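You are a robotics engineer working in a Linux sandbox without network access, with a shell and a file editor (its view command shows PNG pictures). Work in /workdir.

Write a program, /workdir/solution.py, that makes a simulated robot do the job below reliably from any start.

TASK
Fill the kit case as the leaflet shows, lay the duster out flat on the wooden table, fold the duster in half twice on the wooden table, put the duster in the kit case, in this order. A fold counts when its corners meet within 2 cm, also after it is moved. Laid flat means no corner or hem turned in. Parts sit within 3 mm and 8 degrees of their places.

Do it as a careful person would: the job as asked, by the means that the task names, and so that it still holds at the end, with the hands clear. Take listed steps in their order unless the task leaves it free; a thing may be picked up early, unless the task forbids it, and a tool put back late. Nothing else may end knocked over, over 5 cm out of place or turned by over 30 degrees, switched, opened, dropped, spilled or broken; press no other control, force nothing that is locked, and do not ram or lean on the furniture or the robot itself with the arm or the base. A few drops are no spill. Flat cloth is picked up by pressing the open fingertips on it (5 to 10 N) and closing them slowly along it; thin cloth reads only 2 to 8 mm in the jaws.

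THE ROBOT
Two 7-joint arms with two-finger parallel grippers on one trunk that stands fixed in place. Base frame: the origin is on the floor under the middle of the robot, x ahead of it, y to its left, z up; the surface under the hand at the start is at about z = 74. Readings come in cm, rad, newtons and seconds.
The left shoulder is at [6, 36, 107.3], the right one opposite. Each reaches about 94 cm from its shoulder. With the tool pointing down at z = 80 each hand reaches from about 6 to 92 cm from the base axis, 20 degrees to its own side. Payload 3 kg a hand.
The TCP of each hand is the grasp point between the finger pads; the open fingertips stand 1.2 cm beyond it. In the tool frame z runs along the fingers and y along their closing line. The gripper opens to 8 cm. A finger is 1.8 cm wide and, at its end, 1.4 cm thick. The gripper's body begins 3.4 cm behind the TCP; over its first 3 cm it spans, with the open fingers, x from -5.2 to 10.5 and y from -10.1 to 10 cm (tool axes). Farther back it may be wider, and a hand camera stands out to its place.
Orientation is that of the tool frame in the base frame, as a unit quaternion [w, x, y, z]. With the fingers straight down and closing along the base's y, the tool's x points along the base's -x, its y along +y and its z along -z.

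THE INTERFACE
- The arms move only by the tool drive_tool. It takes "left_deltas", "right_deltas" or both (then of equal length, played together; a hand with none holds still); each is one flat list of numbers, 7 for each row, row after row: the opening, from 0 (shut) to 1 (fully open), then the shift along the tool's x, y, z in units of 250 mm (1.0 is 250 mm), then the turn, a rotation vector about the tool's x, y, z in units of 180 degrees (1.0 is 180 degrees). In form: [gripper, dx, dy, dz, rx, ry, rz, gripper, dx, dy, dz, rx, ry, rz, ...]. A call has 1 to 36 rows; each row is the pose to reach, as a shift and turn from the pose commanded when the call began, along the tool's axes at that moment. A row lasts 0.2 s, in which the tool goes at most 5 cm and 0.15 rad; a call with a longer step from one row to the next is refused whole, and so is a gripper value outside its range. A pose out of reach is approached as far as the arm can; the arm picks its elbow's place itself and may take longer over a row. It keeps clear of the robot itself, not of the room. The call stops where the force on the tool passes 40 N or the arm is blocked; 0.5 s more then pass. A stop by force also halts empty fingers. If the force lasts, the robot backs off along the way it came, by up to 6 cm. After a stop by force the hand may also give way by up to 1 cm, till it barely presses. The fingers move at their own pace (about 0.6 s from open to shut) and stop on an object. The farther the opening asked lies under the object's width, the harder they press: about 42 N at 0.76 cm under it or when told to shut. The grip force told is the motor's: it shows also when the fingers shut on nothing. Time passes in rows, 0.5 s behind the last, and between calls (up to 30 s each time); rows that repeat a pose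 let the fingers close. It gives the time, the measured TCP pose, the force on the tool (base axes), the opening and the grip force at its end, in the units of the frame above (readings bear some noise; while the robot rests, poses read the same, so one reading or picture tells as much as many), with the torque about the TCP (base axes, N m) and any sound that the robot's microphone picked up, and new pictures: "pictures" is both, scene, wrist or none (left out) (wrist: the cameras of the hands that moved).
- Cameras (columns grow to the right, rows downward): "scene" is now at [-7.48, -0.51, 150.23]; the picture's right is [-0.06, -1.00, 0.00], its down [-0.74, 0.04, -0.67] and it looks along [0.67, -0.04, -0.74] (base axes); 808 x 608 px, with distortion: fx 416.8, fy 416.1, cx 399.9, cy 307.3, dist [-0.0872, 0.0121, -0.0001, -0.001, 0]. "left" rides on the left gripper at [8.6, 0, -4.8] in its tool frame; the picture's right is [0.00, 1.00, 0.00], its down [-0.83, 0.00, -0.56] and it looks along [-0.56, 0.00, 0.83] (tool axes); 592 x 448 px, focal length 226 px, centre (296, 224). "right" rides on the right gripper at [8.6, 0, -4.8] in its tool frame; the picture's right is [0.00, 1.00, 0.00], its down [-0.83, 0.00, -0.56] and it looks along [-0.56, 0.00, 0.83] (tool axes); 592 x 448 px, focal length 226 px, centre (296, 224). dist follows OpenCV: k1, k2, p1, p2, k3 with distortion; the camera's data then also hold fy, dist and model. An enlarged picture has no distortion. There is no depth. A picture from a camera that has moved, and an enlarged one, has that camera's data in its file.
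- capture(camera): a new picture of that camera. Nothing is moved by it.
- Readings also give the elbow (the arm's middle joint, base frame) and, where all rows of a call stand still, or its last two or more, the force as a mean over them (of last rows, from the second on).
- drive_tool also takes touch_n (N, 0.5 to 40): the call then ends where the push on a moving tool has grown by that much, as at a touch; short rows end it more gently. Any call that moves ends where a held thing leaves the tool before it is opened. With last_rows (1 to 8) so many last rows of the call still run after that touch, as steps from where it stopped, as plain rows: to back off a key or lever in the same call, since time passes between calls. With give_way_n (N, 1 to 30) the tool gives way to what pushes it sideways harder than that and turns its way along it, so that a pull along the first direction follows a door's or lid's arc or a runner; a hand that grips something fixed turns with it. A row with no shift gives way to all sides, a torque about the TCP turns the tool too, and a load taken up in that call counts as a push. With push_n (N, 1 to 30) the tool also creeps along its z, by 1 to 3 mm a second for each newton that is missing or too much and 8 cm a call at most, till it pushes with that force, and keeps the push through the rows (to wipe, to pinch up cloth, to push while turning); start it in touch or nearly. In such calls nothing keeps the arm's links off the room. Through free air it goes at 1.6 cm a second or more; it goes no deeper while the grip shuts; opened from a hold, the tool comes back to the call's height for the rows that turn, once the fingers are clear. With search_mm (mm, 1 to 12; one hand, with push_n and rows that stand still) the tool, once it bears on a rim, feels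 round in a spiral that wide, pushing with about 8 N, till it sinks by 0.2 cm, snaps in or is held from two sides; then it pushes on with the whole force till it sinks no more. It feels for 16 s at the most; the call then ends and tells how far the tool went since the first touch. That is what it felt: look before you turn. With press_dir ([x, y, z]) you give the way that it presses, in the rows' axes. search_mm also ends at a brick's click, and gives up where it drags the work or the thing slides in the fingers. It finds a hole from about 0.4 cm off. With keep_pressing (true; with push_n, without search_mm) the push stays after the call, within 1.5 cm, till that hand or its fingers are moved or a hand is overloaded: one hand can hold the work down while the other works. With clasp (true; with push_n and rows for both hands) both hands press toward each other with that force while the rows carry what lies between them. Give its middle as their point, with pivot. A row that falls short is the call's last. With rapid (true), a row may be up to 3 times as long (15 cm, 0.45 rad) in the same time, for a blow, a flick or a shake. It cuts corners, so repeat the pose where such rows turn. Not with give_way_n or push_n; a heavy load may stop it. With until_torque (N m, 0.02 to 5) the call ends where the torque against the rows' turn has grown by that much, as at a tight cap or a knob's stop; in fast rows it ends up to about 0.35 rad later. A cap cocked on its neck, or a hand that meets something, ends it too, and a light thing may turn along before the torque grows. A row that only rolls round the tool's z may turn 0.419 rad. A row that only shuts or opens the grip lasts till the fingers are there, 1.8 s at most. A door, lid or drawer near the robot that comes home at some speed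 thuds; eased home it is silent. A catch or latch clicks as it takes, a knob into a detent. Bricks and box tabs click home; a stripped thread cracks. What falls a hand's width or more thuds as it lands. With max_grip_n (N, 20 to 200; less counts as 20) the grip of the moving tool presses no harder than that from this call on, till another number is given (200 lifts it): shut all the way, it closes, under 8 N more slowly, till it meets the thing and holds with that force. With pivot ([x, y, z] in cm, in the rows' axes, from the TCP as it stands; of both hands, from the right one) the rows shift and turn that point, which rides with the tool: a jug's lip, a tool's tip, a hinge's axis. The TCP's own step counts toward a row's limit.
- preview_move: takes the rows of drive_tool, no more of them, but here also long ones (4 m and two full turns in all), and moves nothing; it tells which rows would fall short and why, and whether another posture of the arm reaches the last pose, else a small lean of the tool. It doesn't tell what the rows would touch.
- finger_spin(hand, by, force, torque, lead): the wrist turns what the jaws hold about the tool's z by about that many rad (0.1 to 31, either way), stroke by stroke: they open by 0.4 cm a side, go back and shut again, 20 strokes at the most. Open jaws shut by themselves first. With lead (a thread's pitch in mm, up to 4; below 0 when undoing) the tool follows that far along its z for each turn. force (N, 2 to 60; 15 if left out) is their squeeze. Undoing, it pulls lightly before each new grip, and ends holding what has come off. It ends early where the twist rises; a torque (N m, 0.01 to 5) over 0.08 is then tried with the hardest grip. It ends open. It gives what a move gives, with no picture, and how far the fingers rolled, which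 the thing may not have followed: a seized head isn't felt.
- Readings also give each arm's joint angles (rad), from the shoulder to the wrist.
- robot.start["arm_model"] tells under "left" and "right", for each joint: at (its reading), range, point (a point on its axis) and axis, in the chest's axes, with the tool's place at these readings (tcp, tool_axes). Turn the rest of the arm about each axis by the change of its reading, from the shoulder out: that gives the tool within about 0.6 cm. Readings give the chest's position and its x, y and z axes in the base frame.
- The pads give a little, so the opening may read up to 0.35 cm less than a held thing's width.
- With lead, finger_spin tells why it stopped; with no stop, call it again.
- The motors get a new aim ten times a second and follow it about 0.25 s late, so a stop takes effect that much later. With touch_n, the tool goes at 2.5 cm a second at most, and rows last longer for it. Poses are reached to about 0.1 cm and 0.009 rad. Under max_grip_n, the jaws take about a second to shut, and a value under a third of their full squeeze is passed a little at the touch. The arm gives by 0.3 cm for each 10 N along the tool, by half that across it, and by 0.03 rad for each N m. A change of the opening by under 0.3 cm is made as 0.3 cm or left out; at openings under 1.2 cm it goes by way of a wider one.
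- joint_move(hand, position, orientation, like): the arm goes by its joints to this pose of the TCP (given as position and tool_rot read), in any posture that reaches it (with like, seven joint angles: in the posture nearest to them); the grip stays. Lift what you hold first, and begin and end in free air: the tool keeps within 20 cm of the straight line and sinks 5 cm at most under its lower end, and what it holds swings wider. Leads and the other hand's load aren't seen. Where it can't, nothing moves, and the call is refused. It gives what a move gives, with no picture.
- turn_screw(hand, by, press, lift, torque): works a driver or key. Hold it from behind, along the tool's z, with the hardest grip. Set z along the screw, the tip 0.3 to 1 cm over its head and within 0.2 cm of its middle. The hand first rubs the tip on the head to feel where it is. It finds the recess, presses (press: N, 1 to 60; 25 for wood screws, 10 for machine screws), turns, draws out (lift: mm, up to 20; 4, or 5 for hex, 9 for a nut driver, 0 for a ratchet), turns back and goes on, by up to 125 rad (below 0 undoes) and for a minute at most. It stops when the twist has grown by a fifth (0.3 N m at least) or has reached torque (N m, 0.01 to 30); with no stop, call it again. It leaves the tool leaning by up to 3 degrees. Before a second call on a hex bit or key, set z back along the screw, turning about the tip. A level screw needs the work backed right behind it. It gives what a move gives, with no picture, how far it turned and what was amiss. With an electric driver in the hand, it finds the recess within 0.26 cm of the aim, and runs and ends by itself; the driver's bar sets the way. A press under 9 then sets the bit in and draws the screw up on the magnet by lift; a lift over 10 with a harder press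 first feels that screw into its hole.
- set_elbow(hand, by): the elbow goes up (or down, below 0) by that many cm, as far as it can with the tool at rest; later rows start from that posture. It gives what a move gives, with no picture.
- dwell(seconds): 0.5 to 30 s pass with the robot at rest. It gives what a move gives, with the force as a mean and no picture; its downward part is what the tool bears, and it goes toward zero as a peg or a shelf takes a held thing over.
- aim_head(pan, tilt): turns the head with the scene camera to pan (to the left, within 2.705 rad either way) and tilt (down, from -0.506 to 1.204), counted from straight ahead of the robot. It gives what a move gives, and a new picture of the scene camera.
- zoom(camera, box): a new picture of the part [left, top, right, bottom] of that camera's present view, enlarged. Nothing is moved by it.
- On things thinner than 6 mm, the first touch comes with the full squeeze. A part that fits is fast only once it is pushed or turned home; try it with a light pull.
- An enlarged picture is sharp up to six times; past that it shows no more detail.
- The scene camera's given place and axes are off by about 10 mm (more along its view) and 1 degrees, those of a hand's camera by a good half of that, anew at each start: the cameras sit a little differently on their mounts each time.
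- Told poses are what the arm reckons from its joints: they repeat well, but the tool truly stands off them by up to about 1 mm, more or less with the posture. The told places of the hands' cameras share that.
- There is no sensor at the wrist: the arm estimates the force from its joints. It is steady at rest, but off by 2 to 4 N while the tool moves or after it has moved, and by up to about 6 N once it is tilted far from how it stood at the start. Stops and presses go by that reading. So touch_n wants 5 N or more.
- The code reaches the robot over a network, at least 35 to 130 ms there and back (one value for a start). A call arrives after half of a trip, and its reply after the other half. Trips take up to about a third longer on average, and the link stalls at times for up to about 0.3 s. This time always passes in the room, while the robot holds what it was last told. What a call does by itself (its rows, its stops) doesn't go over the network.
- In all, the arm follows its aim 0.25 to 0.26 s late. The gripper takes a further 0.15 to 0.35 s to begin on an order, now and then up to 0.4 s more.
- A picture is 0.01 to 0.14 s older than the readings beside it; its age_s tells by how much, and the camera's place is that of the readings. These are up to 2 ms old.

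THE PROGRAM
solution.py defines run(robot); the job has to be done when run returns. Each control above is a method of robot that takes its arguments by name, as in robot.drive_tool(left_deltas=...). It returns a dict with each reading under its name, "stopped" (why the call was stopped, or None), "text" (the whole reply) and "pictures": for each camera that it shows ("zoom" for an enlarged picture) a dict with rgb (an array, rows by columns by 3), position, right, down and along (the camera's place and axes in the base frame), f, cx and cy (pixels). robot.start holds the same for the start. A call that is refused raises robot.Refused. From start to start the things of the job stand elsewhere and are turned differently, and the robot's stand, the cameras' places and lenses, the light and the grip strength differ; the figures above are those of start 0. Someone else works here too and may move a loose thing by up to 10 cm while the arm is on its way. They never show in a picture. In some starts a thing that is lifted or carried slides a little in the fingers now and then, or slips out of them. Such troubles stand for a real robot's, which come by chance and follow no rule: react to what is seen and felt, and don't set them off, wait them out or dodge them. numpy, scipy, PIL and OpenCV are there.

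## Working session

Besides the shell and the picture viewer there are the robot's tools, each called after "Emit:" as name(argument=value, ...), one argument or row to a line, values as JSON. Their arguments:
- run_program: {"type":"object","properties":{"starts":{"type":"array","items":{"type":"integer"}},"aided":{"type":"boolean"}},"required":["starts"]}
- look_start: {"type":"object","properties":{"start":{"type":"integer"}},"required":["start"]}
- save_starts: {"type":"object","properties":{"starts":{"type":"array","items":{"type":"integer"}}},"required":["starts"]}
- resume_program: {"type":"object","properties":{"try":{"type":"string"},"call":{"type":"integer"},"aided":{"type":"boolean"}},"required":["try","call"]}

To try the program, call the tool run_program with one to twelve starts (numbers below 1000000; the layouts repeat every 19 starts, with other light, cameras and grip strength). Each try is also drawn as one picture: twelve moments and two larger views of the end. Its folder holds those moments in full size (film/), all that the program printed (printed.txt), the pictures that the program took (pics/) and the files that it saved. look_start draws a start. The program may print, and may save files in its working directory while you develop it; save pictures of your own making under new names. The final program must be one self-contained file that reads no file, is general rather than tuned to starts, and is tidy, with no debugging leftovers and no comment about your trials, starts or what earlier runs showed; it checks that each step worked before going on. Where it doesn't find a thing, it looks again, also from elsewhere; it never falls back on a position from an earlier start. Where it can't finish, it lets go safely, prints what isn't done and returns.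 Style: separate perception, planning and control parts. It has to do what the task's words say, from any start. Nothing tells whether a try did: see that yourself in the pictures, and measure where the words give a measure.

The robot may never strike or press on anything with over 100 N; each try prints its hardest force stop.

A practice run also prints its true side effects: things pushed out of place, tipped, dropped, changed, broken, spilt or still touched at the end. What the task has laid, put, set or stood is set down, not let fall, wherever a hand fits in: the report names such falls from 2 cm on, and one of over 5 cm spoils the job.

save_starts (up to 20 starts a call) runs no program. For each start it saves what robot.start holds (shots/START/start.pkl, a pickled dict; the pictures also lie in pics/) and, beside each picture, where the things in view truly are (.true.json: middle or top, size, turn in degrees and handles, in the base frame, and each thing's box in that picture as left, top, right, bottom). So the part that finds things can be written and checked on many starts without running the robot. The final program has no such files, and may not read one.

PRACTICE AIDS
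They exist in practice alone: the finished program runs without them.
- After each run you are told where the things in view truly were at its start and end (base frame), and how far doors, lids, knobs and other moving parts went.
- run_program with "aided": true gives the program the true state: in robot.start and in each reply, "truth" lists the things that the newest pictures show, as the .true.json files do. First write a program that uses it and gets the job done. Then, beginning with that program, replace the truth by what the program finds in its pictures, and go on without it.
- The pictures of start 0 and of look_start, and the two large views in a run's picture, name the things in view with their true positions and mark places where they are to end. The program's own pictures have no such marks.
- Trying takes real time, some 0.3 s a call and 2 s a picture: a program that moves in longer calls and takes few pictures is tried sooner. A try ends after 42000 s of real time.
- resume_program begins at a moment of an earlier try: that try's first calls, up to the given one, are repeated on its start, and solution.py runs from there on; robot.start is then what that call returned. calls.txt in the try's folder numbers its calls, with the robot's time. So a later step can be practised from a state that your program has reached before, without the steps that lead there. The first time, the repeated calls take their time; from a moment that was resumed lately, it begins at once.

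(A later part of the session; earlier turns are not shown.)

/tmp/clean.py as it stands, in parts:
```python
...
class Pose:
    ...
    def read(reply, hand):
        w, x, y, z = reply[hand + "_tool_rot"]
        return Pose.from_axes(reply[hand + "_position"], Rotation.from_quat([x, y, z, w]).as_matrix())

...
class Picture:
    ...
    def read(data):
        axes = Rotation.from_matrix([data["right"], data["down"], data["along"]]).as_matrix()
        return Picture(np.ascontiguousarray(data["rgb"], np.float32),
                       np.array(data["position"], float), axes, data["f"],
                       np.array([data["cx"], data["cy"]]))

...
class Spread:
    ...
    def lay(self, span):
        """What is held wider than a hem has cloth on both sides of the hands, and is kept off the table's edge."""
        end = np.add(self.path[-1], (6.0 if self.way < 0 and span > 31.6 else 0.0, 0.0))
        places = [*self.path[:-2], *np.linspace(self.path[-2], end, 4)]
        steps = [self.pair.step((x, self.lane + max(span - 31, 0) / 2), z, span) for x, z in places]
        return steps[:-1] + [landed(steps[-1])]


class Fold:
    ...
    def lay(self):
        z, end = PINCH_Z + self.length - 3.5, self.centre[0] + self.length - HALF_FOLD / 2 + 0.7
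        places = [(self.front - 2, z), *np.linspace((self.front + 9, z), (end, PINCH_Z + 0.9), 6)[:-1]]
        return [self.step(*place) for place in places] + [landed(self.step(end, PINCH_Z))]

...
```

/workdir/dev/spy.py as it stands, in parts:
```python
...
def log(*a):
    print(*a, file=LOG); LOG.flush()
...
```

View /workdir/v/a.png

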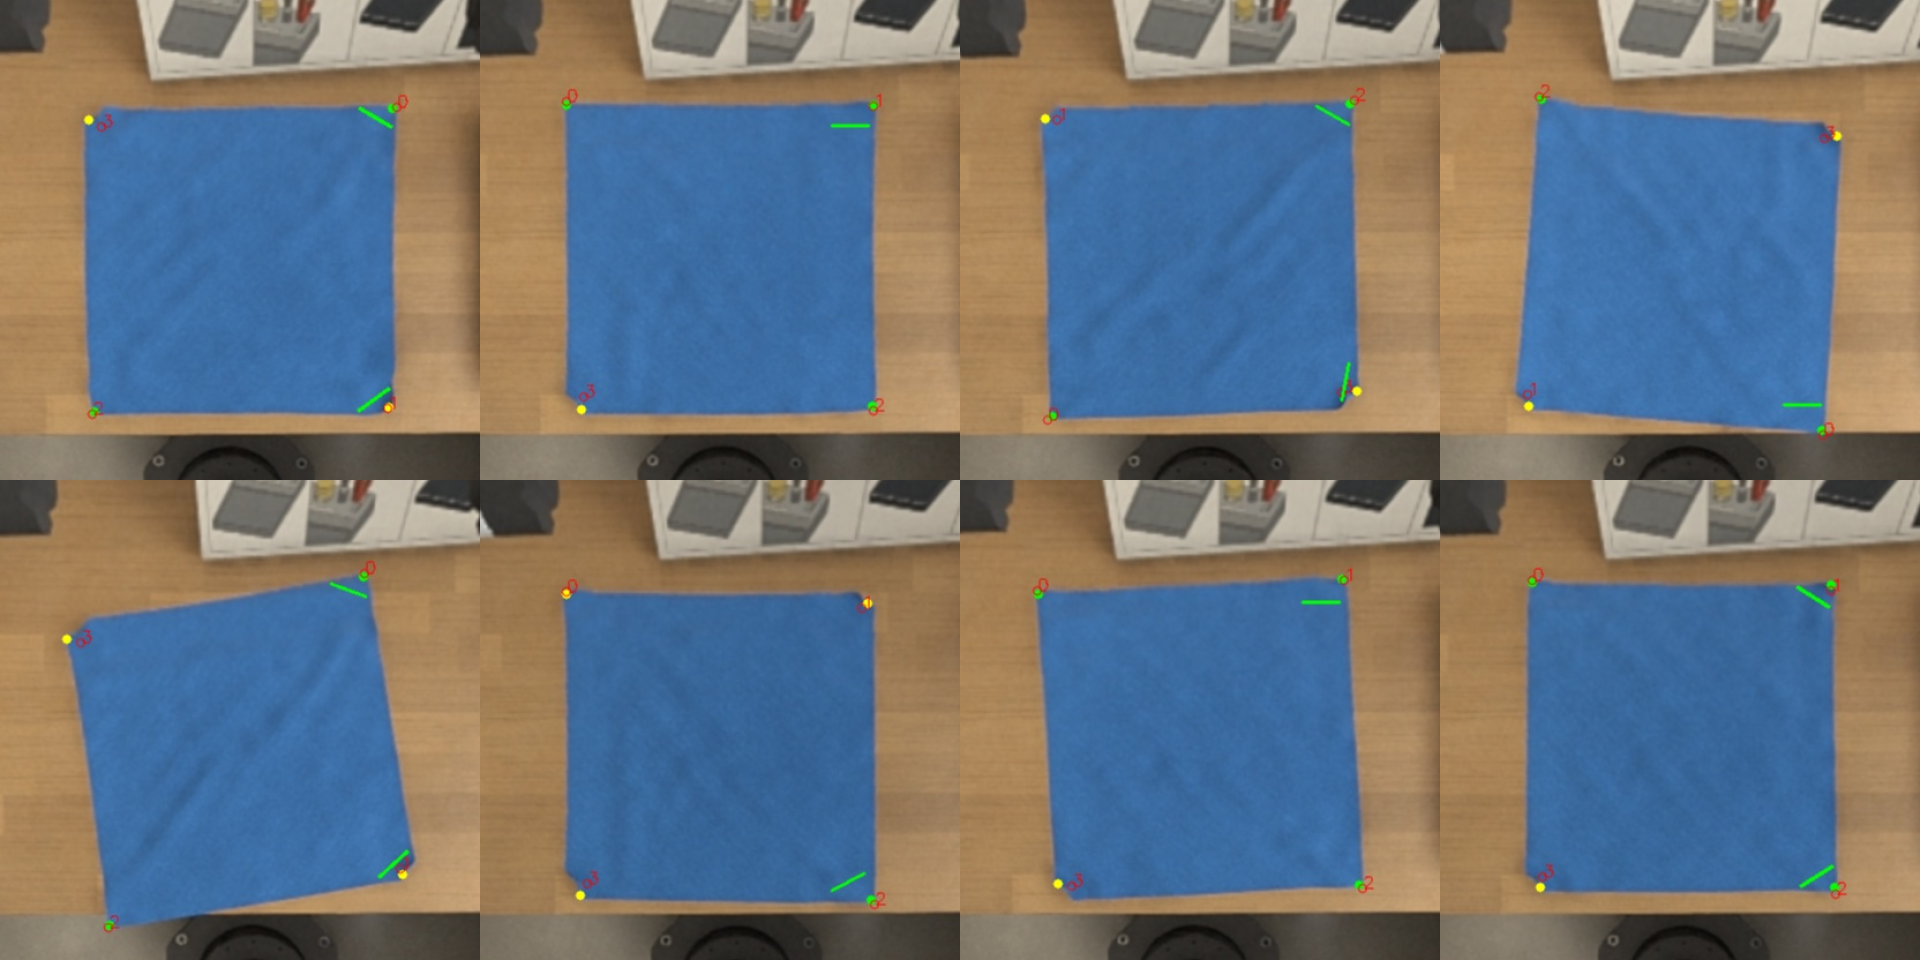

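```bash
cd /workdir; cat > dev/t_drop.py <<'EOF'
import glob,re,sys,numpy as np,collections
C=collections.Counter()
for d in sorted(sum((glob.glob(f'runs/{r}_*') for r in sys.argv[1].split(',')),[])):
    L=open(d+'/log.txt').read().split('\n'); I=[i for i,l in enumerate(L) if l.startswith('LOOK')]
    for a,b in zip(I,I[1:]):
        seg=L[a:b]; lay=[l for l in seg if l.startswith('LAY')]
        if not lay: continue
        A,B=(int(re.search(r'area (\d+)',L[k])[1]) for k in(a,b)); w=lay[0].split()
        done=any("'touch_n': 6" in l for l in seg) and not any(l.startswith('CARRYFAIL') for l in seg)
        C[w[1],w[5],done]+=1
        if not done:
            ev=[ (l.split()[0][0]+re.sub(r"[' {}]|eft|ight","",re.search(r'\{.*?\}',l)[0]) if 'PINCH' in l else 'CF') for l in seg if l.startswith(('PINCH','NOPINCH','CARRYFAIL'))]
            print(d[5:].replace('start',''),L[a].split()[1],A,'->',B,w[1],'turn',w[3],'takes',w[5],' '.join(ev), [re.search(r'STOP.{0,50}|REFUSED.{0,60}',l)[0] for l in seg if 'STOP' in l or 'REFUSED' in l][:2])
print(C)
EOF
python3 dev/t_drop.py 085,086
```

```text
085_247 5 763 -> 639 away turn -81 takes 2 Pl:0.43 Nr:7.99 ['STOP in row 10 (left hand): the force on the tool chan']
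085_247 22 1016 -> 528 away turn 96 takes 2 Pr:0.31 Pl:0.0 Pl:0.0 ['STOP in row 10 (left hand): the force on the tool chan', 'STOP in row 10 (left hand): the force on the tool chan']
085_247 49 481 -> 280 away turn -108 takes 2 Pl:0.43 Nr:7.99 []
085_247 51 287 -> 285 toward turn -8 takes 1 Pl:0.0,r:0.31 Pl:0.0 ['STOP in row 9 (left hand): the force on the tool chang', 'STOP in row 9 (left hand): the force on the tool chang']
085_247 53 308 -> 180 toward turn -1 takes 1 Pl:0.19,r:0.34 CF ['STOP in row 15 (left hand): the force on the tool chan', 'STOP in row 10 (left hand): the held thing left the to']
085_247 59 421 -> 120 toward turn 5 takes 1 Pl:0.17,r:0.36 CF ['STOP in row 9 (right hand): the held thing left the to', 'STOP in row 8 (left hand): the force on the tool chang']
085_251 24 337 -> 363 toward turn -17 takes 1 Pl:0.0,r:0.41 Pl:0.0 []
085_251 43 1039 -> 223 away turn -102 takes 2 Pl:0.3 Pr:0.16 CF ['STOP in row 9 (left hand): the force on the tool chang', 'STOP in row 11 (right hand): the held thing left the t']
085_252 4 908 -> 612 away turn -93 takes 2 Pl:0.31 Nr:8.0 ['STOP in row 9 (left hand): the force on the tool chang']
085_252 6 851 -> 782 away turn -90 takes 2 Pl:0.31 Nr:8.0 []
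085_252 38 566 -> 331 away turn -124 takes 2 Pl:0.23 Nr:7.96 ['STOP in row 10 (left hand): the force on the tool chan']
085_255 2 378 -> 158 toward turn 18 takes 1 Pl:0.5,r:1.08 CF ['STOP in row 8 (right hand): the force on the tool chan', 'STOP in row 8 (left hand): the force on the tool chang']
085_255 19 461 -> 411 away turn -86 takes 2 Pl:0.28 Pr:0.0 Nr:0.0 ['STOP in row 7 (right hand): the force on the tool chan', 'STOP in row 10 (right hand): the arm was blocked; the ']
085_256 7 599 -> 476 away turn 82 takes 2 Pr:0.29 Pl:0.0 Pl:0.0 ['STOP in row 10 (right hand): the force on the tool cha', 'STOP in row 9 (left hand): the force on the tool passe']
085_256 9 641 -> 546 away turn 99 takes 2 Pr:0.27 Pl:0.0 Pl:0.0 ['STOP in row 9 (right hand): the force on the tool chan', 'STOP in row 8 (left hand): the force on the tool chang']
085_256 12 742 -> 403 away turn 108 takes 2 Pr:0.32 Pl:0.0 Pl:0.0 ['STOP in row 8 (left hand): the force on the tool chang', 'STOP in row 10 (left hand): the force on the tool chan']
085_256 24 814 -> 379 away turn 73 takes 2 Pr:0.58 Pl:0.0 Pl:0.0 ['STOP in row 9 (left hand): the force on the tool chang', 'STOP in row 9 (left hand): the force on the tool chang']
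085_256 43 857 -> 561 away turn 89 takes 2 Pr:0.38 Pl:0.0 Pl:0.0 ['STOP in row 9 (right hand): the force on the tool chan']
085_256 55 989 -> 471 away turn 90 takes 2 Pr:0.4 Pl:0.0 Pl:0.0 ['STOP in row 8 (left hand): the force on the tool chang', 'STOP in row 9 (left hand): the force on the tool chang']
085_257 8 1070 -> 1066 away turn -92 takes 2 Pl:0.0 Pl:0.0 ['STOP in row 10 (left hand): the force on the tool chan', 'STOP in row 9 (left hand): the force on the tool chang']
085_257 11 1069 -> 1064 away turn -94 takes 2 Pl:0.0 Pl:0.0 ['STOP in row 9 (left hand): the force on the tool chang', 'STOP in row 9 (left hand): the force on the tool chang']
085_257 14 1080 -> 1075 away turn -96 takes 2 Pl:0.0 Pl:0.0 ['STOP in row 10 (left hand): the force on the tool chan', 'STOP in row 10 (left hand): the force on the tool chan']
085_257 29 771 -> 496 away turn -91 takes 2 Pl:0.2 Nr:7.99 ['STOP in row 10 (left hand): the force on the tool chan']
085_257 41 924 -> 898 away turn -5 takes 1 Pl:0.23,r:0.0 Pr:0.0 ['STOP in row 9 (left hand): the force on the tool chang', 'STOP in row 10 (right hand): the force on the tool cha']
085_257 43 889 -> 856 away turn -6 takes 1 Pl:0.26,r:0.0 Pr:0.0 ['STOP in row 8 (left hand): the force on the tool chang', 'STOP in row 10 (right hand): the force on the tool cha']
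085_259 55 1094 -> 671 away turn -85 takes 2 Pl:0.36 Pr:0.0 Pr:0.0 ['STOP in row 10 (left hand): the force on the tool chan']
085_260 38 900 -> 733 away turn -86 takes 2 Pl:0.4 Nr:7.99 []
085_260 41 776 -> 250 away turn -14 takes 1 Pl:0.79,r:0.22 CF ['STOP in row 9 (left hand): the force on the tool chang', 'STOP in row 7 (right hand): the force on the tool chan']
085_260 54 1102 -> 945 away turn -88 takes 2 Pl:0.18 Nr:7.99 ['STOP in row 10 (left hand): the force on the tool chan']
085_261 7 437 -> 438 toward turn 0 takes 1 Pl:0.0,r:0.3 Pl:0.0 ['STOP in row 9 (left hand): the force on the tool chang', 'STOP in row 8 (right hand): the force on the tool chan']
085_261 8 438 -> 425 away turn -39 takes 1 Pl:0.99,r:0.42 CF ['STOP in row 8 (left hand): the force on the tool chang', 'STOP in row 12 (right hand): the force on the tool cha']
085_261 10 440 -> 463 toward turn -49 takes 1 Pl:0.34,r:0.0 Pr:0.0 ['STOP in row 7 (right hand): the force on the tool chan', 'STOP in row 7 (right hand): the force on the tool chan']
085_261 15 804 -> 662 away turn -92 takes 2 Pl:0.46 Pr:0.0 Pr:0.0 ['STOP in row 7 (left hand): the force on the tool chang', 'STOP in row 8 (right hand): the force on the tool chan']
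085_261 58 566 -> 405 away turn -102 takes 2 Pl:0.57 Pr:0.0 Pr:0.0 ['STOP in row 9 (right hand): the force on the tool chan', 'STOP in row 9 (right hand): the force on the tool chan']
085_262 19 892 -> 787 away turn -90 takes 2 Pl:0.25 Nr:7.95 ['STOP in row 10 (left hand): the force on the tool chan']
085_262 33 374 -> 153 away turn 28 takes 1 Pl:0.53,r:0.2 CF ['STOP in row 9 (right hand): the force on the tool chan', 'STOP in row 8 (right hand): the force on the tool chan']
085_262 53 385 -> 374 toward turn 9 takes 1 Pl:0.0,r:0.22 Pl:0.0 ['STOP in row 8 (left hand): the force on the tool chang', 'STOP in row 9 (left hand): the force on the tool chang']
085_262 55 808 -> 801 away turn -93 takes 2 Pl:0.0 Pl:0.0 ['STOP in row 10 (left hand): the force on the tool chan', 'STOP in row 9 (left hand): the force on the tool chang']
086_267 27 488 -> 275 away turn -111 takes 2 Pl:0.28 Pr:0.0 Pr:0.0 ['STOP in row 7 (right hand): the force on the tool chan', 'STOP in row 10 (right hand): the force on the tool cha']
086_267 33 406 -> 293 away turn 106 takes 2 Pr:0.38 Pl:0.0 Pl:0.0 ['STOP in row 10 (right hand): the force on the tool cha', 'STOP in row 10 (left hand): the force on the tool chan']
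086_267 39 966 -> 692 away turn -90 takes 2 Pl:0.24 Nr:8.01 ['STOP in row 10 (left hand): the force on the tool chan']
086_267 48 1018 -> 885 away turn -83 takes 2 Pl:0.24 Nr:7.98 ['STOP in row 7 (left hand): the force on the tool chang']
086_267 49 885 -> 583 away turn 102 takes 2 Pr:0.32 Pl:0.03 Pl:0.0 ['STOP in row 10 (right hand): the force on the tool cha']
086_269 32 990 -> 829 away turn -86 takes 2 Pl:0.31 Pr:0.0 Pr:0.0 ['STOP in row 9 (right hand): the force on the tool chan', 'STOP in row 9 (right hand): the force on the tool chan']
086_269 34 749 -> 398 away turn 85 takes 2 Pr:0.7 Pl:0.0 Pl:0.0 ['STOP in row 9 (left hand): the force on the tool chang', 'STOP in row 9 (left hand): the force on the tool chang']
086_269 37 376 -> 365 away turn -20 takes 1 Pl:0.0,r:0.35 Pl:0.0 ['STOP in row 9 (left hand): the force on the tool chang', 'STOP in row 10 (right hand): the force on the tool cha']
086_269 44 990 -> 453 away turn 79 takes 2 Pr:0.35 Pl:0.0 Pl:0.0 ['STOP in row 10 (left hand): the force on the tool chan', 'STOP in row 8 (left hand): the force on the tool chang']
086_269 45 453 -> 223 away turn 49 takes 1 Pl:0.31,r:0.9 CF ['STOP in row 9 (left hand): the force on the tool chang', 'STOP in row 10 (right hand): the force on the tool cha']
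086_269 49 473 -> 451 away turn -13 takes 1 Pl:0.0,r:0.39 Pl:0.0 ['STOP in row 10 (left hand): the force on the tool chan', 'STOP in row 10 (left hand): the force on the tool chan']
086_271 11 804 -> 514 away turn -94 takes 2 Pl:0.3 Nr:7.96 ['STOP in row 9 (left hand): the force on the tool chang']
086_272 34 440 -> 241 away turn -29 takes 1 Pl:0.44,r:0.41 CF ['STOP in row 3 (left hand): the held thing left the too']
086_273 34 468 -> 358 away turn 83 takes 2 Pr:0.26 Pl:0.0 Pl:0.0 ['STOP in row 8 (right hand): the force on the tool chan', 'STOP in row 8 (left hand): the force on the tool chang']
086_273 51 866 -> 888 away turn 79 takes 1 Pl:0.0,r:0.32 Pl:0.0 ['STOP in row 9 (left hand): the force on the tool chang', 'STOP in row 8 (left hand): the force on the tool chang']
086_275 3 328 -> 325 away turn -39 takes 1 Pl:0.0,r:0.47 Pl:0.0 ['STOP in row 8 (left hand): the force on the tool chang', 'STOP in row 8 (left hand): the force on the tool chang']
086_275 7 885 -> 694 away turn -88 takes 2 Pl:0.28 Pr:0.0 Pr:0.0 ['STOP in row 8 (left hand): the force on the tool chang', 'STOP in row 8 (right hand): the force on the tool chan']
086_275 45 959 -> 521 away turn 94 takes 2 Pr:0.28 Pl:0.0 Pl:0.0 ['STOP in row 8 (right hand): the force on the tool chan', 'STOP in row 9 (left hand): the force on the tool chang']
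086_277 3 433 -> 451 toward turn -3 takes 1 Pl:0.29,r:0.0 Pr:0.0 ['STOP in row 9 (right hand): the force on the tool chan', 'STOP in row 10 (right hand): the force on the tool cha']
086_277 5 442 -> 379 away turn 30 takes 1 Pl:0.47,r:0.23 CF ['STOP in row 3 (right hand): the force on the tool chan']
086_277 8 813 -> 629 away turn 106 takes 2 Pr:0.4 Pl:0.0 Pl:0.0 ['STOP in row 8 (right hand): the force on the tool chan', 'STOP in row 10 (left hand): the force on the tool pass']
086_277 37 489 -> 280 away turn -117 takes 2 Pl:0.25 Pr:0.0 Pr:0.0 ['STOP in row 8 (left hand): the force on the tool chang', 'STOP in row 9 (right hand): the force on the tool chan']
086_277 41 762 -> 176 away turn 99 takes 2 Pr:0.32 Pl:0.16 CF ['STOP in row 9 (left hand): the force on the tool chang', 'STOP in row 14 (left hand): the held thing left the to']
086_277 50 1076 -> 604 away turn -90 takes 2 Pl:0.7 Pr:0.0 Pr:0.0 ['STOP in row 9 (left hand): the force on the tool chang', 'STOP in row 9 (right hand): the force on the tool chan']
086_277 53 834 -> 536 away turn -101 takes 2 Pl:0.23 Nr:7.97 ['STOP in row 9 (left hand): the force on the tool chang']
086_279 21 1093 -> 936 away turn -88 takes 2 Pl:0.23 Nr:8.0 ['STOP in row 10 (left hand): the force on the tool chan']
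086_279 39 801 -> 490 away turn -93 takes 2 Pl:0.38 Pr:0.0 Pr:0.0 ['STOP in row 9 (left hand): the force on the tool chang', 'STOP in row 9 (right hand): the force on the tool chan']
086_281 10 1036 -> 632 away turn 92 takes 2 Pr:0.97 Pl:0.0 Pl:0.0 ['STOP in row 7 (right hand): the force on the tool chan', 'STOP in row 9 (left hand): the force on the tool chang']
086_281 50 1045 -> 386 away turn 81 takes 2 Pr:0.2 Pl:0.29 CF ['STOP in row 10 (right hand): the force on the tool cha', 'STOP in row 12 (left hand): the force on the tool chan']
086_281 53 582 -> 404 away turn -118 takes 2 Pl:0.33 Nr:7.96 []
086_282 5 778 -> 615 away turn -93 takes 2 Pl:0.28 Pr:0.0 Pr:0.0 ['STOP in row 9 (left hand): the force on the tool chang', 'STOP in row 8 (right hand): the force on the tool chan']
086_282 7 461 -> 166 toward turn -23 takes 1 Pl:0.0,r:0.34 Pl:0.0 ['STOP in row 9 (left hand): the force on the tool chang', 'STOP in row 9 (left hand): the force on the tool chang']
086_282 14 760 -> 612 away turn -89 takes 2 Pl:0.34 Pr:0.0 Pr:0.0 ['STOP in row 10 (left hand): the force on the tool chan', 'STOP in row 5 (right hand): the force on the tool pass']
086_282 23 839 -> 456 away turn 92 takes 2 Pr:0.6 Pl:0.0 Pl:0.0 ['STOP in row 8 (left hand): the force on the tool chang', 'STOP in row 9 (left hand): the force on the tool chang']
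086_282 25 832 -> 761 away turn -98 takes 2 Pl:0.24 Nr:7.98 ['STOP in row 10 (left hand): the force on the tool chan']
086_282 28 372 -> 265 away turn -11 takes 1 Pl:0.25,r:0.26 CF ['STOP in row 10 (right hand): the force on the tool cha', 'STOP in row 10 (left hand): the held thing left the to']
086_282 37 908 -> 457 away turn 76 takes 2 Pr:0.65 Pl:0.0 Pl:0.0 []
086_282 47 348 -> 323 away turn -24 takes 1 Pl:0.0,r:0.49 Pl:0.0 ['STOP in row 10 (left hand): the force on the tool chan', 'STOP in row 9 (left hand): the force on the tool chang']
086_282 55 922 -> 436 away turn 79 takes 2 Pr:0.24 Pl:0.0 Pl:0.0 ['STOP in row 6 (right hand): the force on the tool chan', 'STOP in row 9 (left hand): the force on the tool chang']
086_283 12 469 -> 358 away turn -65 takes 2 Pl:0.22 Pr:0.0 Pr:0.0 ['STOP in row 9 (left hand): the force on the tool chang', 'STOP in row 9 (right hand): the force on the tool chan']
086_283 13 358 -> 346 toward turn 6 takes 1 Pl:0.48,r:0.0 Pr:0.0 ['STOP in row 7 (right hand): the force on the tool chan', 'STOP in row 9 (right hand): the force on the tool chan']
086_283 19 860 -> 720 away turn -90 takes 2 Pl:0.55 Nr:7.99 ['STOP in row 10 (left hand): the force on the tool chan']
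086_283 23 1109 -> 924 away turn -94 takes 2 Pl:0.27 Nr:7.99 ['STOP in row 9 (left hand): the force on the tool chang']
086_283 44 1008 -> 822 away turn -91 takes 2 Pl:0.24 Nr:7.99 ['STOP in row 10 (left hand): the force on the tool chan']
086_283 45 822 -> 815 away turn 94 takes 2 Pr:0.0 Pr:0.0 ['STOP in row 9 (right hand): the force on the tool chan', 'STOP in row 9 (right hand): the force on the tool chan']
086_283 46 815 -> 578 away turn 92 takes 2 Pr:0.27 Pl:0.0 Pl:0.0 ['STOP in row 7 (left hand): the force on the tool chang', 'STOP in row 9 (left hand): the force on the tool chang']
086_284 8 953 -> 836 away turn -96 takes 2 Pl:1.0 Nr:8.0 ['STOP in row 10 (left hand): the force on the tool chan']
086_284 27 500 -> 304 away turn 86 takes 2 Pr:0.24 Pl:0.0 Pl:0.0 ['STOP in row 10 (left hand): the force on the tool chan', 'STOP in row 8 (left hand): the force on the tool chang']
086_284 39 910 -> 451 away turn 79 takes 2 Pr:0.64 Pl:0.0 Pl:0.0 ['STOP in row 10 (left hand): the force on the tool chan', 'STOP in row 9 (left hand): the force on the tool chang']
086_284 40 451 -> 422 away turn -80 takes 2 Pl:0.28 Pr:0.0 Pr:0.0 ['STOP in row 9 (left hand): the force on the tool chang', 'STOP in row 8 (right hand): the force on the tool chan']
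086_284 48 872 -> 729 away turn -90 takes 2 Pl:0.36 Nr:8.0 ['STOP in row 10 (left hand): the force on the tool chan']
086_284 53 941 -> 698 away turn -97 takes 2 Pl:0.36 Pr:0.0 Pr:0.0 ['STOP in row 10 (left hand): the force on the tool chan', 'STOP in row 7 (right hand): the force on the tool pass']
Counter({('toward', '1', True): 225, ('away', '1', True): 145, ('away', '2', True): 109, ('away', '2', False): 65, ('away', '1', False): 14, ('toward', '1', False): 11})
```

```bash
cd /workdir; python3 - <<'EOF'
import cv2, glob, numpy as np
ims=[]
for s,n in ((269,44),(275,45),(281,10),(282,37),(282,55),(284,39),(277,50),(269,32),(284,53),(267,39),(279,21),(283,23)):
    for k in (n,n+1):
        f=glob.glob(f'runs/086_start{s}/top_{k:02d}_*')[0]; im=cv2.resize(cv2.imread(f),(320,320),interpolation=cv2.INTER_AREA); cv2.putText(im,f"{s}/{k}",(3,315),0,.45,(255,255,255),1); ims.append(im)
cv2.imwrite('v/a.png',np.vstack([np.hstack(ims[k:k+6]) for k in range(0,len(ims),6)]))
EOF
awk '/^LOOK 21 /,/^LOOK 22 /' runs/086_start279/log.txt | cut -c1-260; cat src/m_place.py
```

```text
LOOK 21 smooth t 1031.2 call 607 area 1093 short 1.7 ([[66.2, 15.4, 74.1], [67.0, -17.5, 74.5], [33.7, -19.0, 74.5], [34.1, 13.3, 75.1]], 0.98, 75.2)
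  hems [(-3.3, [66.9, -17.5], [66.0, 14.9]), (-3.2, [33.8, -18.9], [66.9, -17.5]), (-0.7, [66.0, 14.9], [33.2, 11.4])]
LAY away turn -88 takes 2 slack 0 peel False {'left': [25.0, -11.0, -5.0], 'right': [155.0, 11.0, -5.0]}
   #609 t=1033.8 r5  r [ 28.05 -61.94 114.02] a=[0 0 0] F=[2 1 0] w=8.0 e=-16 
   #611 t=1036.6 r10  l [ 65.1  -16.1   83.99] a=[-39 -12   0] F=[-1 -2  0] w=7.48 e=-3 
   #612 t=1037.7 r2  l [ 65.08 -16.1   78.65] a=[-39 -12   0] F=[-1  0 -1] w=7.48 e=-3 
   #613 t=1038.8 r2  l [ 65.09 -16.06  76.01] a=[-39 -12   0] F=[-1 -2  0] w=7.48 e=-3 
   #614 t=1041.4 r10 {'touch_n': 5} l [ 65.06 -16.08  75.37] a=[-39 -12   0] F=[ 1 -1  0] w=7.48 e=-3 STOP in row 10 (left hand): the force on the tool changed by as much as was asked; the commanded pose now l
   #615 t=1044.5 r4 {'max_grip_n': 200} l [ 65.06 -16.08  75.38] a=[-39 -12   0] F=[ 0 -2  0] w=0.23 e=-3 
   #616 t=1045.3 r1 {'max_grip_n': 200} l [ 65.07 -16.08  75.99] a=[-39 -12   0] F=[ 1 -2 -2] w=0.23 e=-3 
PINCH away 0.0 {'left': 0.23} g [1.17, 0.32] [(7.5, 0.0, [321, -12, 0], 35, 0.644)]
   #617 t=1047.2 r6  l [57.45 -5.82 81.3 ] a=[-14 -12   0] F=[-1 -1  0] w=0.23 e=-6 
   PREVIEW right hand would fall short: row 2, 3 (row 2: the arm would meet the other arm; short by 1.1 cm and 0.017 rad; no clear posture reaches the last pose from here; it does with the tool turned by [0.175, 0.192, -0.052] rad about the base axes)
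   PREVIEW right hand would fall short: row 3, 4 (row 3: the arm would meet the other arm; short by 10.3 cm and 0.0 rad; no clear posture reaches the last pose from here; it does with the tool turned by [0.175, 0.192, -0.052] rad about the base axes)
   #621 t=1048.7 set_elbow right -8 
   #622 t=1049.5 r1  r [ 27.98 -61.92 113.97] a=[0 0 0] F=[ 1 -1 -1] w=8.0 e=-8 
   #623 t=1050.8 joint_move right 0 
   PREVIEW right hand would fall short: row 3, 4 (row 3: the arm would meet the other arm; short by 10.4 cm and 0.0 rad; no clear posture reaches the last pose from here; it does with the tool turned by [0.175, 0.192, -0.052] rad about the base axes)
NOPINCH away 0.0 {'right': 8.0} g [1.17, 0.32] [(7.5, 0.0, [46, 12, 0], 19, 1.307)]
   #625 t=1052.1 r3  l [57.56 -5.82 75.88] a=[-14 -12   0] F=[0 0 0] w=0.23 e=-6 
   #626 t=1057.7 r1  l [57.51 -5.78 75.83] a=[-14 -12   0] F=[0 0 1] w=7.05 e=-6 | r [ 27.97 -61.9  114.06] a=[0 0 0] F=[ 1 -1 -1] w=7.0 e=0 
   #627 t=1058.9 r3  l [57.44 -5.8  81.96] a=[-14 -12   0] F=[ 0  0 -1] w=7.05 e=-6 
   #628 t=1059.8 r2  l [57.43 -5.78 88.07] a=[-14 -12   0] F=[ 2 -1 -1] w=7.05 e=-6 
   #630 t=1062.1 r8  l [ 45.19   5.04 116.01] a=[ 0 20  0] F=[-1 -2 -2] w=8.0 e=0 | r [ 34.1  -36.95 109.9 ] a=[0 0 0] F=[ 1  0 -2] w=8.0 e=15 
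LOOK 22 away t 1062.1 call 632 area 936 short 6.5 ([[67.1, 13.9, 74.1], [58.2, -8.3, 75.3], [34.8, -19.8, 74.5], [34.9, 12.6, 75.1]], 0.85, 76.9)


class Workplace:
    """The robot at its table: surveys it, and takes the hands about it."""
    LOOKOUTS = ((40, -34), (52, -18), (50, -48))
    RACK_VIEWS = {"right": ((-4, 2, 94, 0, 10), (-6, -2, 100, 70, 10), (-6, 3, 100, -80, 10)),
                  "left": ((-12, 20, 104, -30, 0), (-8, 24, 108, -90, 0), (-6, 24, 104, -140, 0))}
    CASE_VIEWS = ((6, -6, -90), (-3, -11, 0), (16, -6, -60), (-3, 16, 0), (-12, 0, -90))

    def __init__(self, robot):
        self.arms, self.eyes = Arms(robot), Eyes(robot)
        self.case = self.table = None

    # ---- getting about

    def park(self, hand):
        """A pose in which a hand is out of the other's way and view."""
        if hand == "left":
            return Pose((34, 42, 112))
        return Pose((28, -42 if self.case is None else self.case.middle[1] - 13, 114))

    def make_room_for(self, hand):
        other = HANDS[1 - HANDS.index(hand)]
        if not self.arms.is_at({other: self.park(other)}):
            self.go({other: self.park(other)})

    def go(self, goal, onward=(), opening=None):
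        """Takes hands to a step by a free way: directly, from above, or from their parking places."""
        arms = self.arms
        over = {hand: leaned_into_reach(hand, pose.raised_to(max(pose.position[2], 104)))
                for hand, pose in goal.items()}
        arms.rise(goal, min(88, *(pose.position[2] for pose in goal.values())))
        if arms.travel(goal, onward, opening):
            return True
        for retreat in (False, True):
            arms.rise(goal, 104)
            for hand in goal if retreat else ():
                arms.travel({hand: self.park(hand)})
                arms.untangle(hand, self.park(hand))
            if arms.travel(over, [goal, *onward], opening) and arms.move(goal):
                return True
        return False

    def approach(self, step, opening, height=84):
        """Takes open hands down on a step from above."""
        above, near = ({hand: pose.raised_to(z(pose)) for hand, pose in step.items()}
                       for z in (lambda pose: height, lambda pose: pose.position[2] + 2.5))
        return (self.go(above, [step], opening) and self.arms.move(near, pace=3.0)
                and self.arms.move(step, pace=1.3))

    def hop(self, goal, opening=None):
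        """Takes the right hand over the things on the table to a pose; True if it arrives."""
        start, middle = self.arms.pose("right"), self.case.place([-3, -4])
        for height in (94, 104):
            up, down = ([leaned_into_reach("right", higher) for higher in climb(
                self.table, pose, height - pose.position[2]) if pose.position[2] < height] for pose in (start, goal))
            leaving, coming = (leaned_into_reach("right", pose.moved_to(at(middle, height))) for pose in (start, goal))
            for first, detour in itertools.product((up, []), ([], [leaving], [coming], [leaving, coming])):
                steps = [{"right": pose} for pose in (*first, *detour, *down[::-1], goal)]
                if self.arms.can_follow(steps):
                    return self.arms.move(*steps, opening=opening)
        return False

    def stand_clear(self):
        """Sets down by touch what a hand may still hold, and takes both hands up."""
        arms = self.arms
        for hand in HANDS:
            if arms.opening[hand] == 0 and arms.width(hand) > 0.08:
                arms.move({hand: resting(arms.pose(hand), FULL_OPENING, TABLE_Z + 0.5)}, pace=0.5, touch_n=6)
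                arms.jaws([hand], min(arms.width(hand) + 2.5, FULL_OPENING))
        arms.rise(HANDS, 96, pace=2.0)

    # ---- surveying

    def case_views(self):
        """Pictures of the case and its surroundings, from one side after another."""
        for x, y, yaw in self.CASE_VIEWS:
            if self.hop(pulled_into_reach("right", Pose(self.case.place([x, y], 109), yaw, 5)), FULL_OPENING):
                yield self.eyes.look("right")

    def remeasure_case(self, picture, empty):
        """Takes up the place of the case from a picture; False if that doesn't show it."""
        rough, match = match_outline(picture.above_fingers(), self.case)
        case = match > 0.55 and refine_case(self.eyes.enlarge("right", picture, rough.rack_corners(), 1.0), rough, empty)
        self.case = case or self.case
        return bool(case)

    def find_case(self):
        for x, y in self.LOOKOUTS:
            self.go({"left": self.park("left"), "right": Pose((x, y, 114))})
            case, match = match_rack(self.eyes.look("right"), (x - 5, y - 41), (x + 60, y + 34),
                                     0.25, range(-30, 31, 5))
            if match > 0.7:
                return case
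        raise Unfinished("the kit case can't be found")

    def overview(self):
        """Pictures of the whole table from both hands."""
        x, y = self.case.middle
        self.go({"left": Pose((x - 3, y + 45, 116), 0, 5),
                 "right": pulled_into_reach("right", Pose((x, y + 3, 112), 0, 10))})
        return {hand: self.eyes.look(hand) for hand in HANDS}

    def rack_views(self, hand):
        """Traced pictures of the empty rack from several sides."""
        views = []
        self.make_room_for(hand)
        for x, y, z, yaw, pitch in self.RACK_VIEWS[hand]:
            pose = Pose(self.case.place([ROW_X + x, y], z), yaw, pitch)
            self.arms.move({hand: pulled_into_reach(hand, pose)})
            views.append(self.rack_view(hand, self.eyes.look(hand)))
        return views

    def rack_view(self, hand, picture):
        picture = self.eyes.enlarge(hand, picture, self.case.rack_corners(), 2.0)
        return picture, trace_rack(picture, self.case)

    def survey(self):
        """Finds the case and the table, and how the cameras sit on the hands."""
        for _ in range(3):
            self.eyes.mount = {hand: np.zeros(6) for hand in HANDS}
            self.case = self.find_case()
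            overview = self.overview()
            views = {"right": [self.rack_view("right", overview["right"])] + self.rack_views("right"),
                     "left": self.rack_views("left")}
            views = {hand: [view for view in views[hand] if view[1]] for hand in HANDS}
            if len(views["right"]) < 3 or len(views["left"]) < 2:
                continue
            right, self.case, misfit = calibrate(views["right"], self.case)
            left, _, other_misfit = calibrate(views["left"], self.case, fixed=True)
            self.eyes.mount = {"left": left, "right": right}
            self.table = Table([overview[hand].remounted(self.eyes.mount[hand]) for hand in HANDS])
            if self.table.found and max(misfit, other_misfit) < 0.04:
                self.arms.obstacles = fixtures(self.table) + case_solids(self.case)
                return
        raise Unfinished("the table and the case can't be measured")
```

View /workdir/v/a.png

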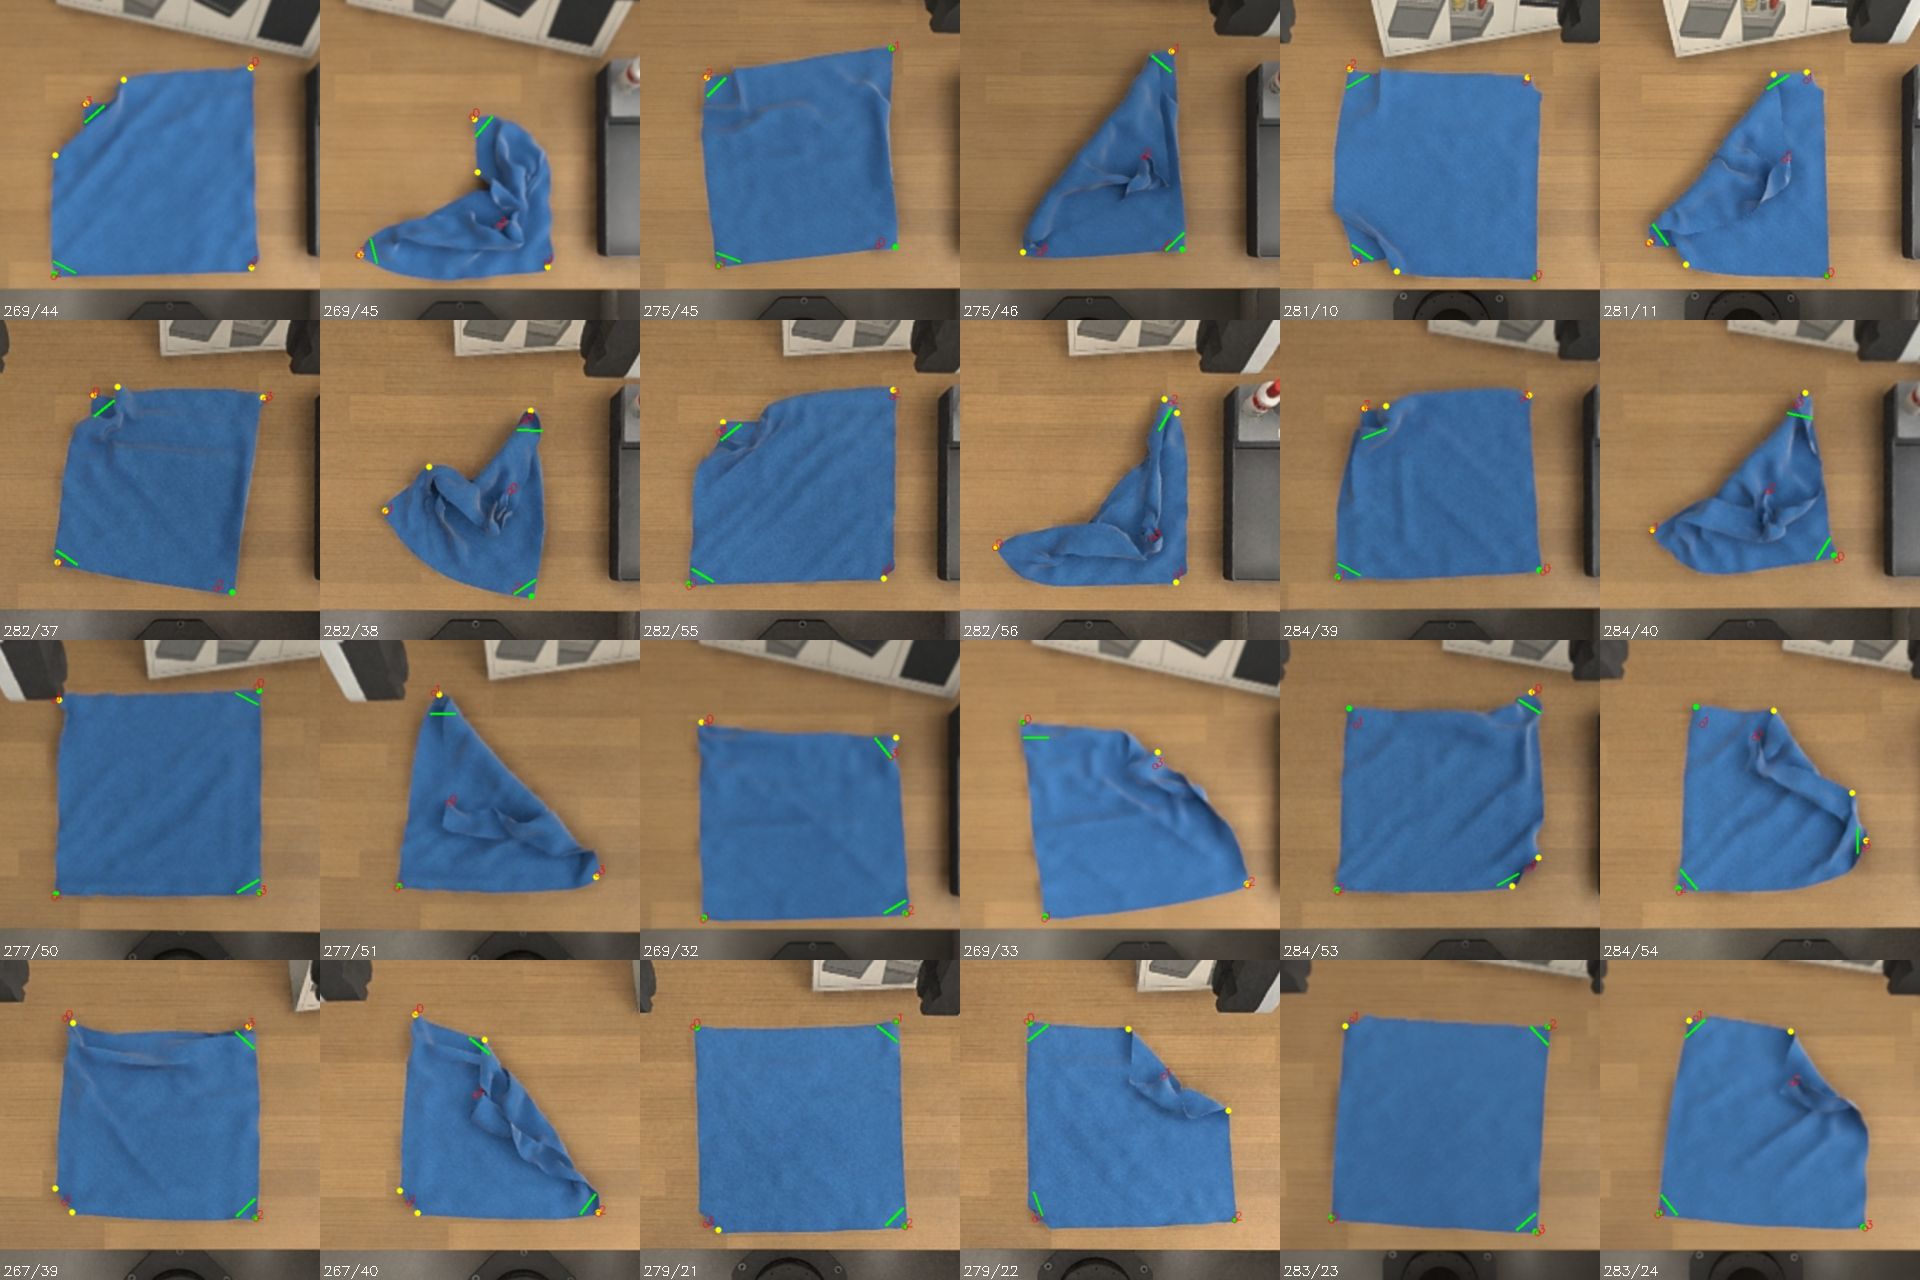

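```bash
cd /workdir; sed -n '/^def arms_gap/,/^def /p;/^def arm_line/,/^def /p;/^def limbs/,/^def /p' src/g_room.py; grep -n "^def \|^class " src/g_room.py; cat src/k_arms.py
```

```text
def arm_line(hand, pose):
    """Points along the forearm and the wrist."""
    elbow, wrist, top = arm_joints(hand, pose)
    return np.vstack([np.linspace(elbow, wrist, 12), np.linspace(wrist, top, 3),
                      pose.place([[0, 0, z] for z in (-25, -15)])])


def arms_gap(step, spare=0.0):
def arms_gap(step, spare=0.0):
    """The room left between the two hands, and between the arms with so much to spare."""
    lines = [arm_line(hand, step[hand]) for hand in HANDS]
    left, right = (step[hand].place(HAND_BODY[::3]) for hand in HANDS)
    return float(min(spatial.distance.cdist(*lines).min() - 13 - spare,
                     spatial.distance.cdist(left, right).min() - 0.5,
                     spatial.distance.cdist(left, lines[1]).min() - 7 - spare,
                     spatial.distance.cdist(right, lines[0]).min() - 7 - spare))


def is_free(obstacles, step, opening=0.0):
15:def cheapest(choices):
20:def box_points(low, high, spacing=1.2):
38:def finger_points(opening):
43:def resting(pose, opening, z):
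48:def wrist_turn(hand, pose):
53:def unwound(hand, pose):
59:def arm_stretch(hand, pose):
65:def arm_joints(hand, pose):
76:def wrist_bend(hand, pose):
84:def strain(hand, pose):
90:def reaches(hand, pose):
94:def pulled_into_reach(hand, pose):
102:def leaned_into_reach(hand, pose):
114:def interpolated(start, steps, length, turn):
129:class Solid:
145:class Post:
156:def fixtures(table):
170:def case_solids(case):
178:def clearance(obstacles, pose, opening):
185:def arm_line(hand, pose):
192:def arms_gap(step, spare=0.0):
202:def is_free(obstacles, step, opening=0.0):


# =====================================================================================
# Control
# =====================================================================================

class Unfinished(Exception):
    """A part of the job can't be done."""


class Arms:
    """Moves the hands through steps in the base frame and keeps the latest readings."""
    ROWS, ROW_TURN = 36, 7.2

    def __init__(self, robot):
        self.robot = robot
        self.readings = dict(robot.start)
        self.opening = {hand: self.width(hand) for hand in HANDS}
        self.obstacles = []
        self.stopped = None

    def pose(self, hand):
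        return unwound(hand, Pose.read(self.readings, hand))

    def poses(self, hands=HANDS):
        return {hand: self.pose(hand) for hand in hands}

    def width(self, hand):
        return self.readings[hand + "_gripper_width"]

    def force(self, hand):
        return np.array(self.readings[hand + "_ft_force"])

    def is_at(self, step):
        return all(dist(self.pose(hand).position, pose.position) < 1.2
                   and np.linalg.norm(turn_between(self.pose(hand).axes, pose.axes)) < 0.06
                   for hand, pose in step.items())

    def deltas(self, rows, openings):
        """The robot's form of steps, each with an opening for every hand."""
        deltas = {}
        for hand, now in self.poses(rows[0]).items():
            turn, deltas[hand + "_deltas"] = np.zeros(3), []
            for row, opening in zip(rows, openings):
                turn = continued(turn, turn_between(now.axes, row[hand].axes))
                deltas[hand + "_deltas"] += map(float, (
                    np.clip(opening[hand] / FULL_OPENING, 0, 1),
                    *(row[hand].position - now.position) @ now.axes / 25, *turn / np.pi))
        return deltas

    def send(self, rows, openings, **options):
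        """Drives through short steps in one call; True unless it is stopped."""
        try:
            self.readings.update(self.robot.drive_tool(pictures="none", **self.deltas(rows, openings), **options))
        except self.robot.Refused as refusal:
            self.stopped = f"refused: {refusal}"
            return False
        self.opening.update(openings[-1])
        self.stopped = self.readings["stopped"]
        return not self.stopped

    def press(self, rows, openings, push, **options):
        """Drives through short steps with the fingertips pressed down; True unless that is stopped."""
        down = np.mean([-UP @ pose.axes for pose in rows[0].values()], axis=0)
        return self.send(rows, openings, push_n=push, press_dir=down.tolist(), **options)

    def move(self, *steps, pace=4.5, opening=None, **options):
        """Takes the hands through steps, `pace` cm a row; True if they arrive.

        The jaws go to `opening`, which may be a dict with a value for each hand.
        """
        hands = [hand for hand in HANDS if any(hand in step for step in steps)]
        for hand in hands:
            self.lift_elbow(hand)
        grip = {hand: self.opening[hand] if opening is None else opening for hand in hands}
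        if isinstance(opening, dict):
            grip = {hand: opening[hand] for hand in hands}
        rows = interpolated(self.poses(hands), steps, pace, self.ROW_TURN)
        return all(self.follow(rows[first:first + self.ROWS], grip, options) for first in range(0, len(rows), self.ROWS))

    def follow(self, rows, grip, options):
        """Drives through short steps, and takes them up once more where an arm that touches nothing balks."""
        if not self.send(rows, [grip] * len(rows), **options):
            if "blocked" not in self.stopped or any(np.linalg.norm(self.force(hand)) > 10 for hand in grip):
                return False
            now = self.poses(grip)
            reached = np.argmin([sum(dist(row[hand].position, now[hand].position) for hand in grip) for row in rows])
            rest = interpolated(now, rows[reached:], 4.5, self.ROW_TURN)[:self.ROWS]
            if not self.send(rest, [grip] * len(rest), **options):
                return False
        return self.is_at(rows[-1])

    def play(self, rows):
        """Drives through (step, opening) rows that lie close together; True unless that is stopped."""
        steps, openings = [self.poses(rows[0][0])], []
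        for step, opening in rows:
            fine = interpolated(steps[-1], [step], 4.5, self.ROW_TURN)
            steps, openings = steps + fine, openings + [dict.fromkeys(step, opening)] * len(fine)
        return all(self.send(steps[1:][first:first + self.ROWS], openings[first:first + self.ROWS])
                   for first in range(0, len(openings), self.ROWS))

    def can_reach(self, steps):
        """Whether the robot can take the way through these steps."""
        rows = interpolated(self.poses(), steps, 40.0, 70.0)[:self.ROWS]
        try:
            reply = self.robot.preview_move(**self.deltas(rows, [self.opening] * len(rows)))
        except self.robot.Refused:
            return False
        return "fall short" not in reply["text"]

    def can_follow(self, steps):
        """Whether the way through these steps is clear of the room, and the robot can take it."""
        moving = {hand for step in steps for hand in step}
        return all(arms_gap(step) > 0.5 and min(clearance(self.obstacles, step[hand], 0.0) for hand in moving) > 0.2
                   for step in interpolated(self.poses(), steps, 3.0, 10.0)[1:]) and self.can_reach(steps)

    def travel(self, goal, onward=(), opening=None):
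        """Takes hands through free air to a step, one first if need be, provided they can go onward."""
        routes = [[goal]] + [[{hand: goal[hand]}, goal] for hand in goal if len(goal) > 1]
        route = next((route for route in routes if self.can_follow([*route, *onward])), None)
        return route is not None and self.move(*route, opening=opening)

    def lift_elbow(self, hand):
        """Brings an elbow back up that has wandered aside, so that it stays clear of the room."""
        pose = self.pose(hand)
        aside = perp(unit((pose.place([0, 0, -20.7]) - SHOULDER[hand])[:2]))
        if pose.position[2] > 81 and abs((self.readings[hand + "_elbow"] - SHOULDER[hand])[:2] @ aside) > 9:
            with contextlib.suppress(self.robot.Refused):
                self.readings.update(self.robot.set_elbow(hand=hand, by=20))

    def is_tangled(self, hand):
        """Whether the upper arm or the forearm has rolled far from where it is with the elbow up."""
        joints = self.readings[hand + "_joint angles"]
        return max(abs(joints[2]), abs(joints[4])) > 1.2

    def untangle(self, hand, pose):
        """Takes an arm by its joints to a pose, with the elbow up and the wrist unwound."""
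        azimuth = np.radians(bearing(pose.position - SHOULDER[hand])) * -SIDE[hand]
        roll = azimuth + np.radians(unwound(hand, pose).yaw) * SIDE[hand]
        x, y, z, w = Rotation.from_matrix(pose.axes).as_quat()
        with contextlib.suppress(self.robot.Refused):
            self.readings.update(self.robot.joint_move(
                hand=hand, position=pose.position.tolist(), orientation=[w, x, y, z],
                like=[azimuth, -0.5, 0.0, 2.5, 0.0, 1.1, roll]))

    def jaws(self, hands, opening, rows=1, **options):
        """Opens or shuts the fingers, evenly over so many rows."""
        return self.send([self.poses(hands)] * rows,
                         [{hand: self.opening[hand] + (opening - self.opening[hand]) * (k + 1) / rows
                           for hand in hands} for k in range(rows)], **options)

    def shift(self, hands, shift, **options):
        return self.move({hand: self.pose(hand).shifted(shift) for hand in hands}, **options)

    def rise(self, hands, z, **options):
        """Lifts those hands straight up that are lower than z."""
        low = {hand: leaned_into_reach(hand, pose.raised_to(z)) for hand, pose in self.poses(hands).items()
               if pose.position[2] < z - 0.5}
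        return not low or self.move(low, **options)


class Eyes:
    """Takes pictures with the hands' cameras, corrected for their mounts and colour casts."""

    def __init__(self, robot):
        self.robot = robot
        self.mount = {hand: np.zeros(6) for hand in HANDS}
        self.gains = {}

    def corrected(self, hand, data):
        picture = Picture.read(data).remounted(self.mount[hand])
        return picture.tinted(self.gains.setdefault(hand, wood_gains(picture)))

    def look(self, hand):
        return self.corrected(hand, self.robot.capture(camera=hand)["pictures"][hand])

    def enlarge(self, hand, picture, points, margin):
        """An enlarged picture of the points and their surroundings, which the present `picture` shows."""
        around = np.vstack([points + at(heading(angle) * margin * 1.4, 0) for angle in range(45, 360, 90)])
        return self.corrected(hand, self.robot.zoom(camera=hand, box=picture.box_round(around))["pictures"]["zoom"])
```

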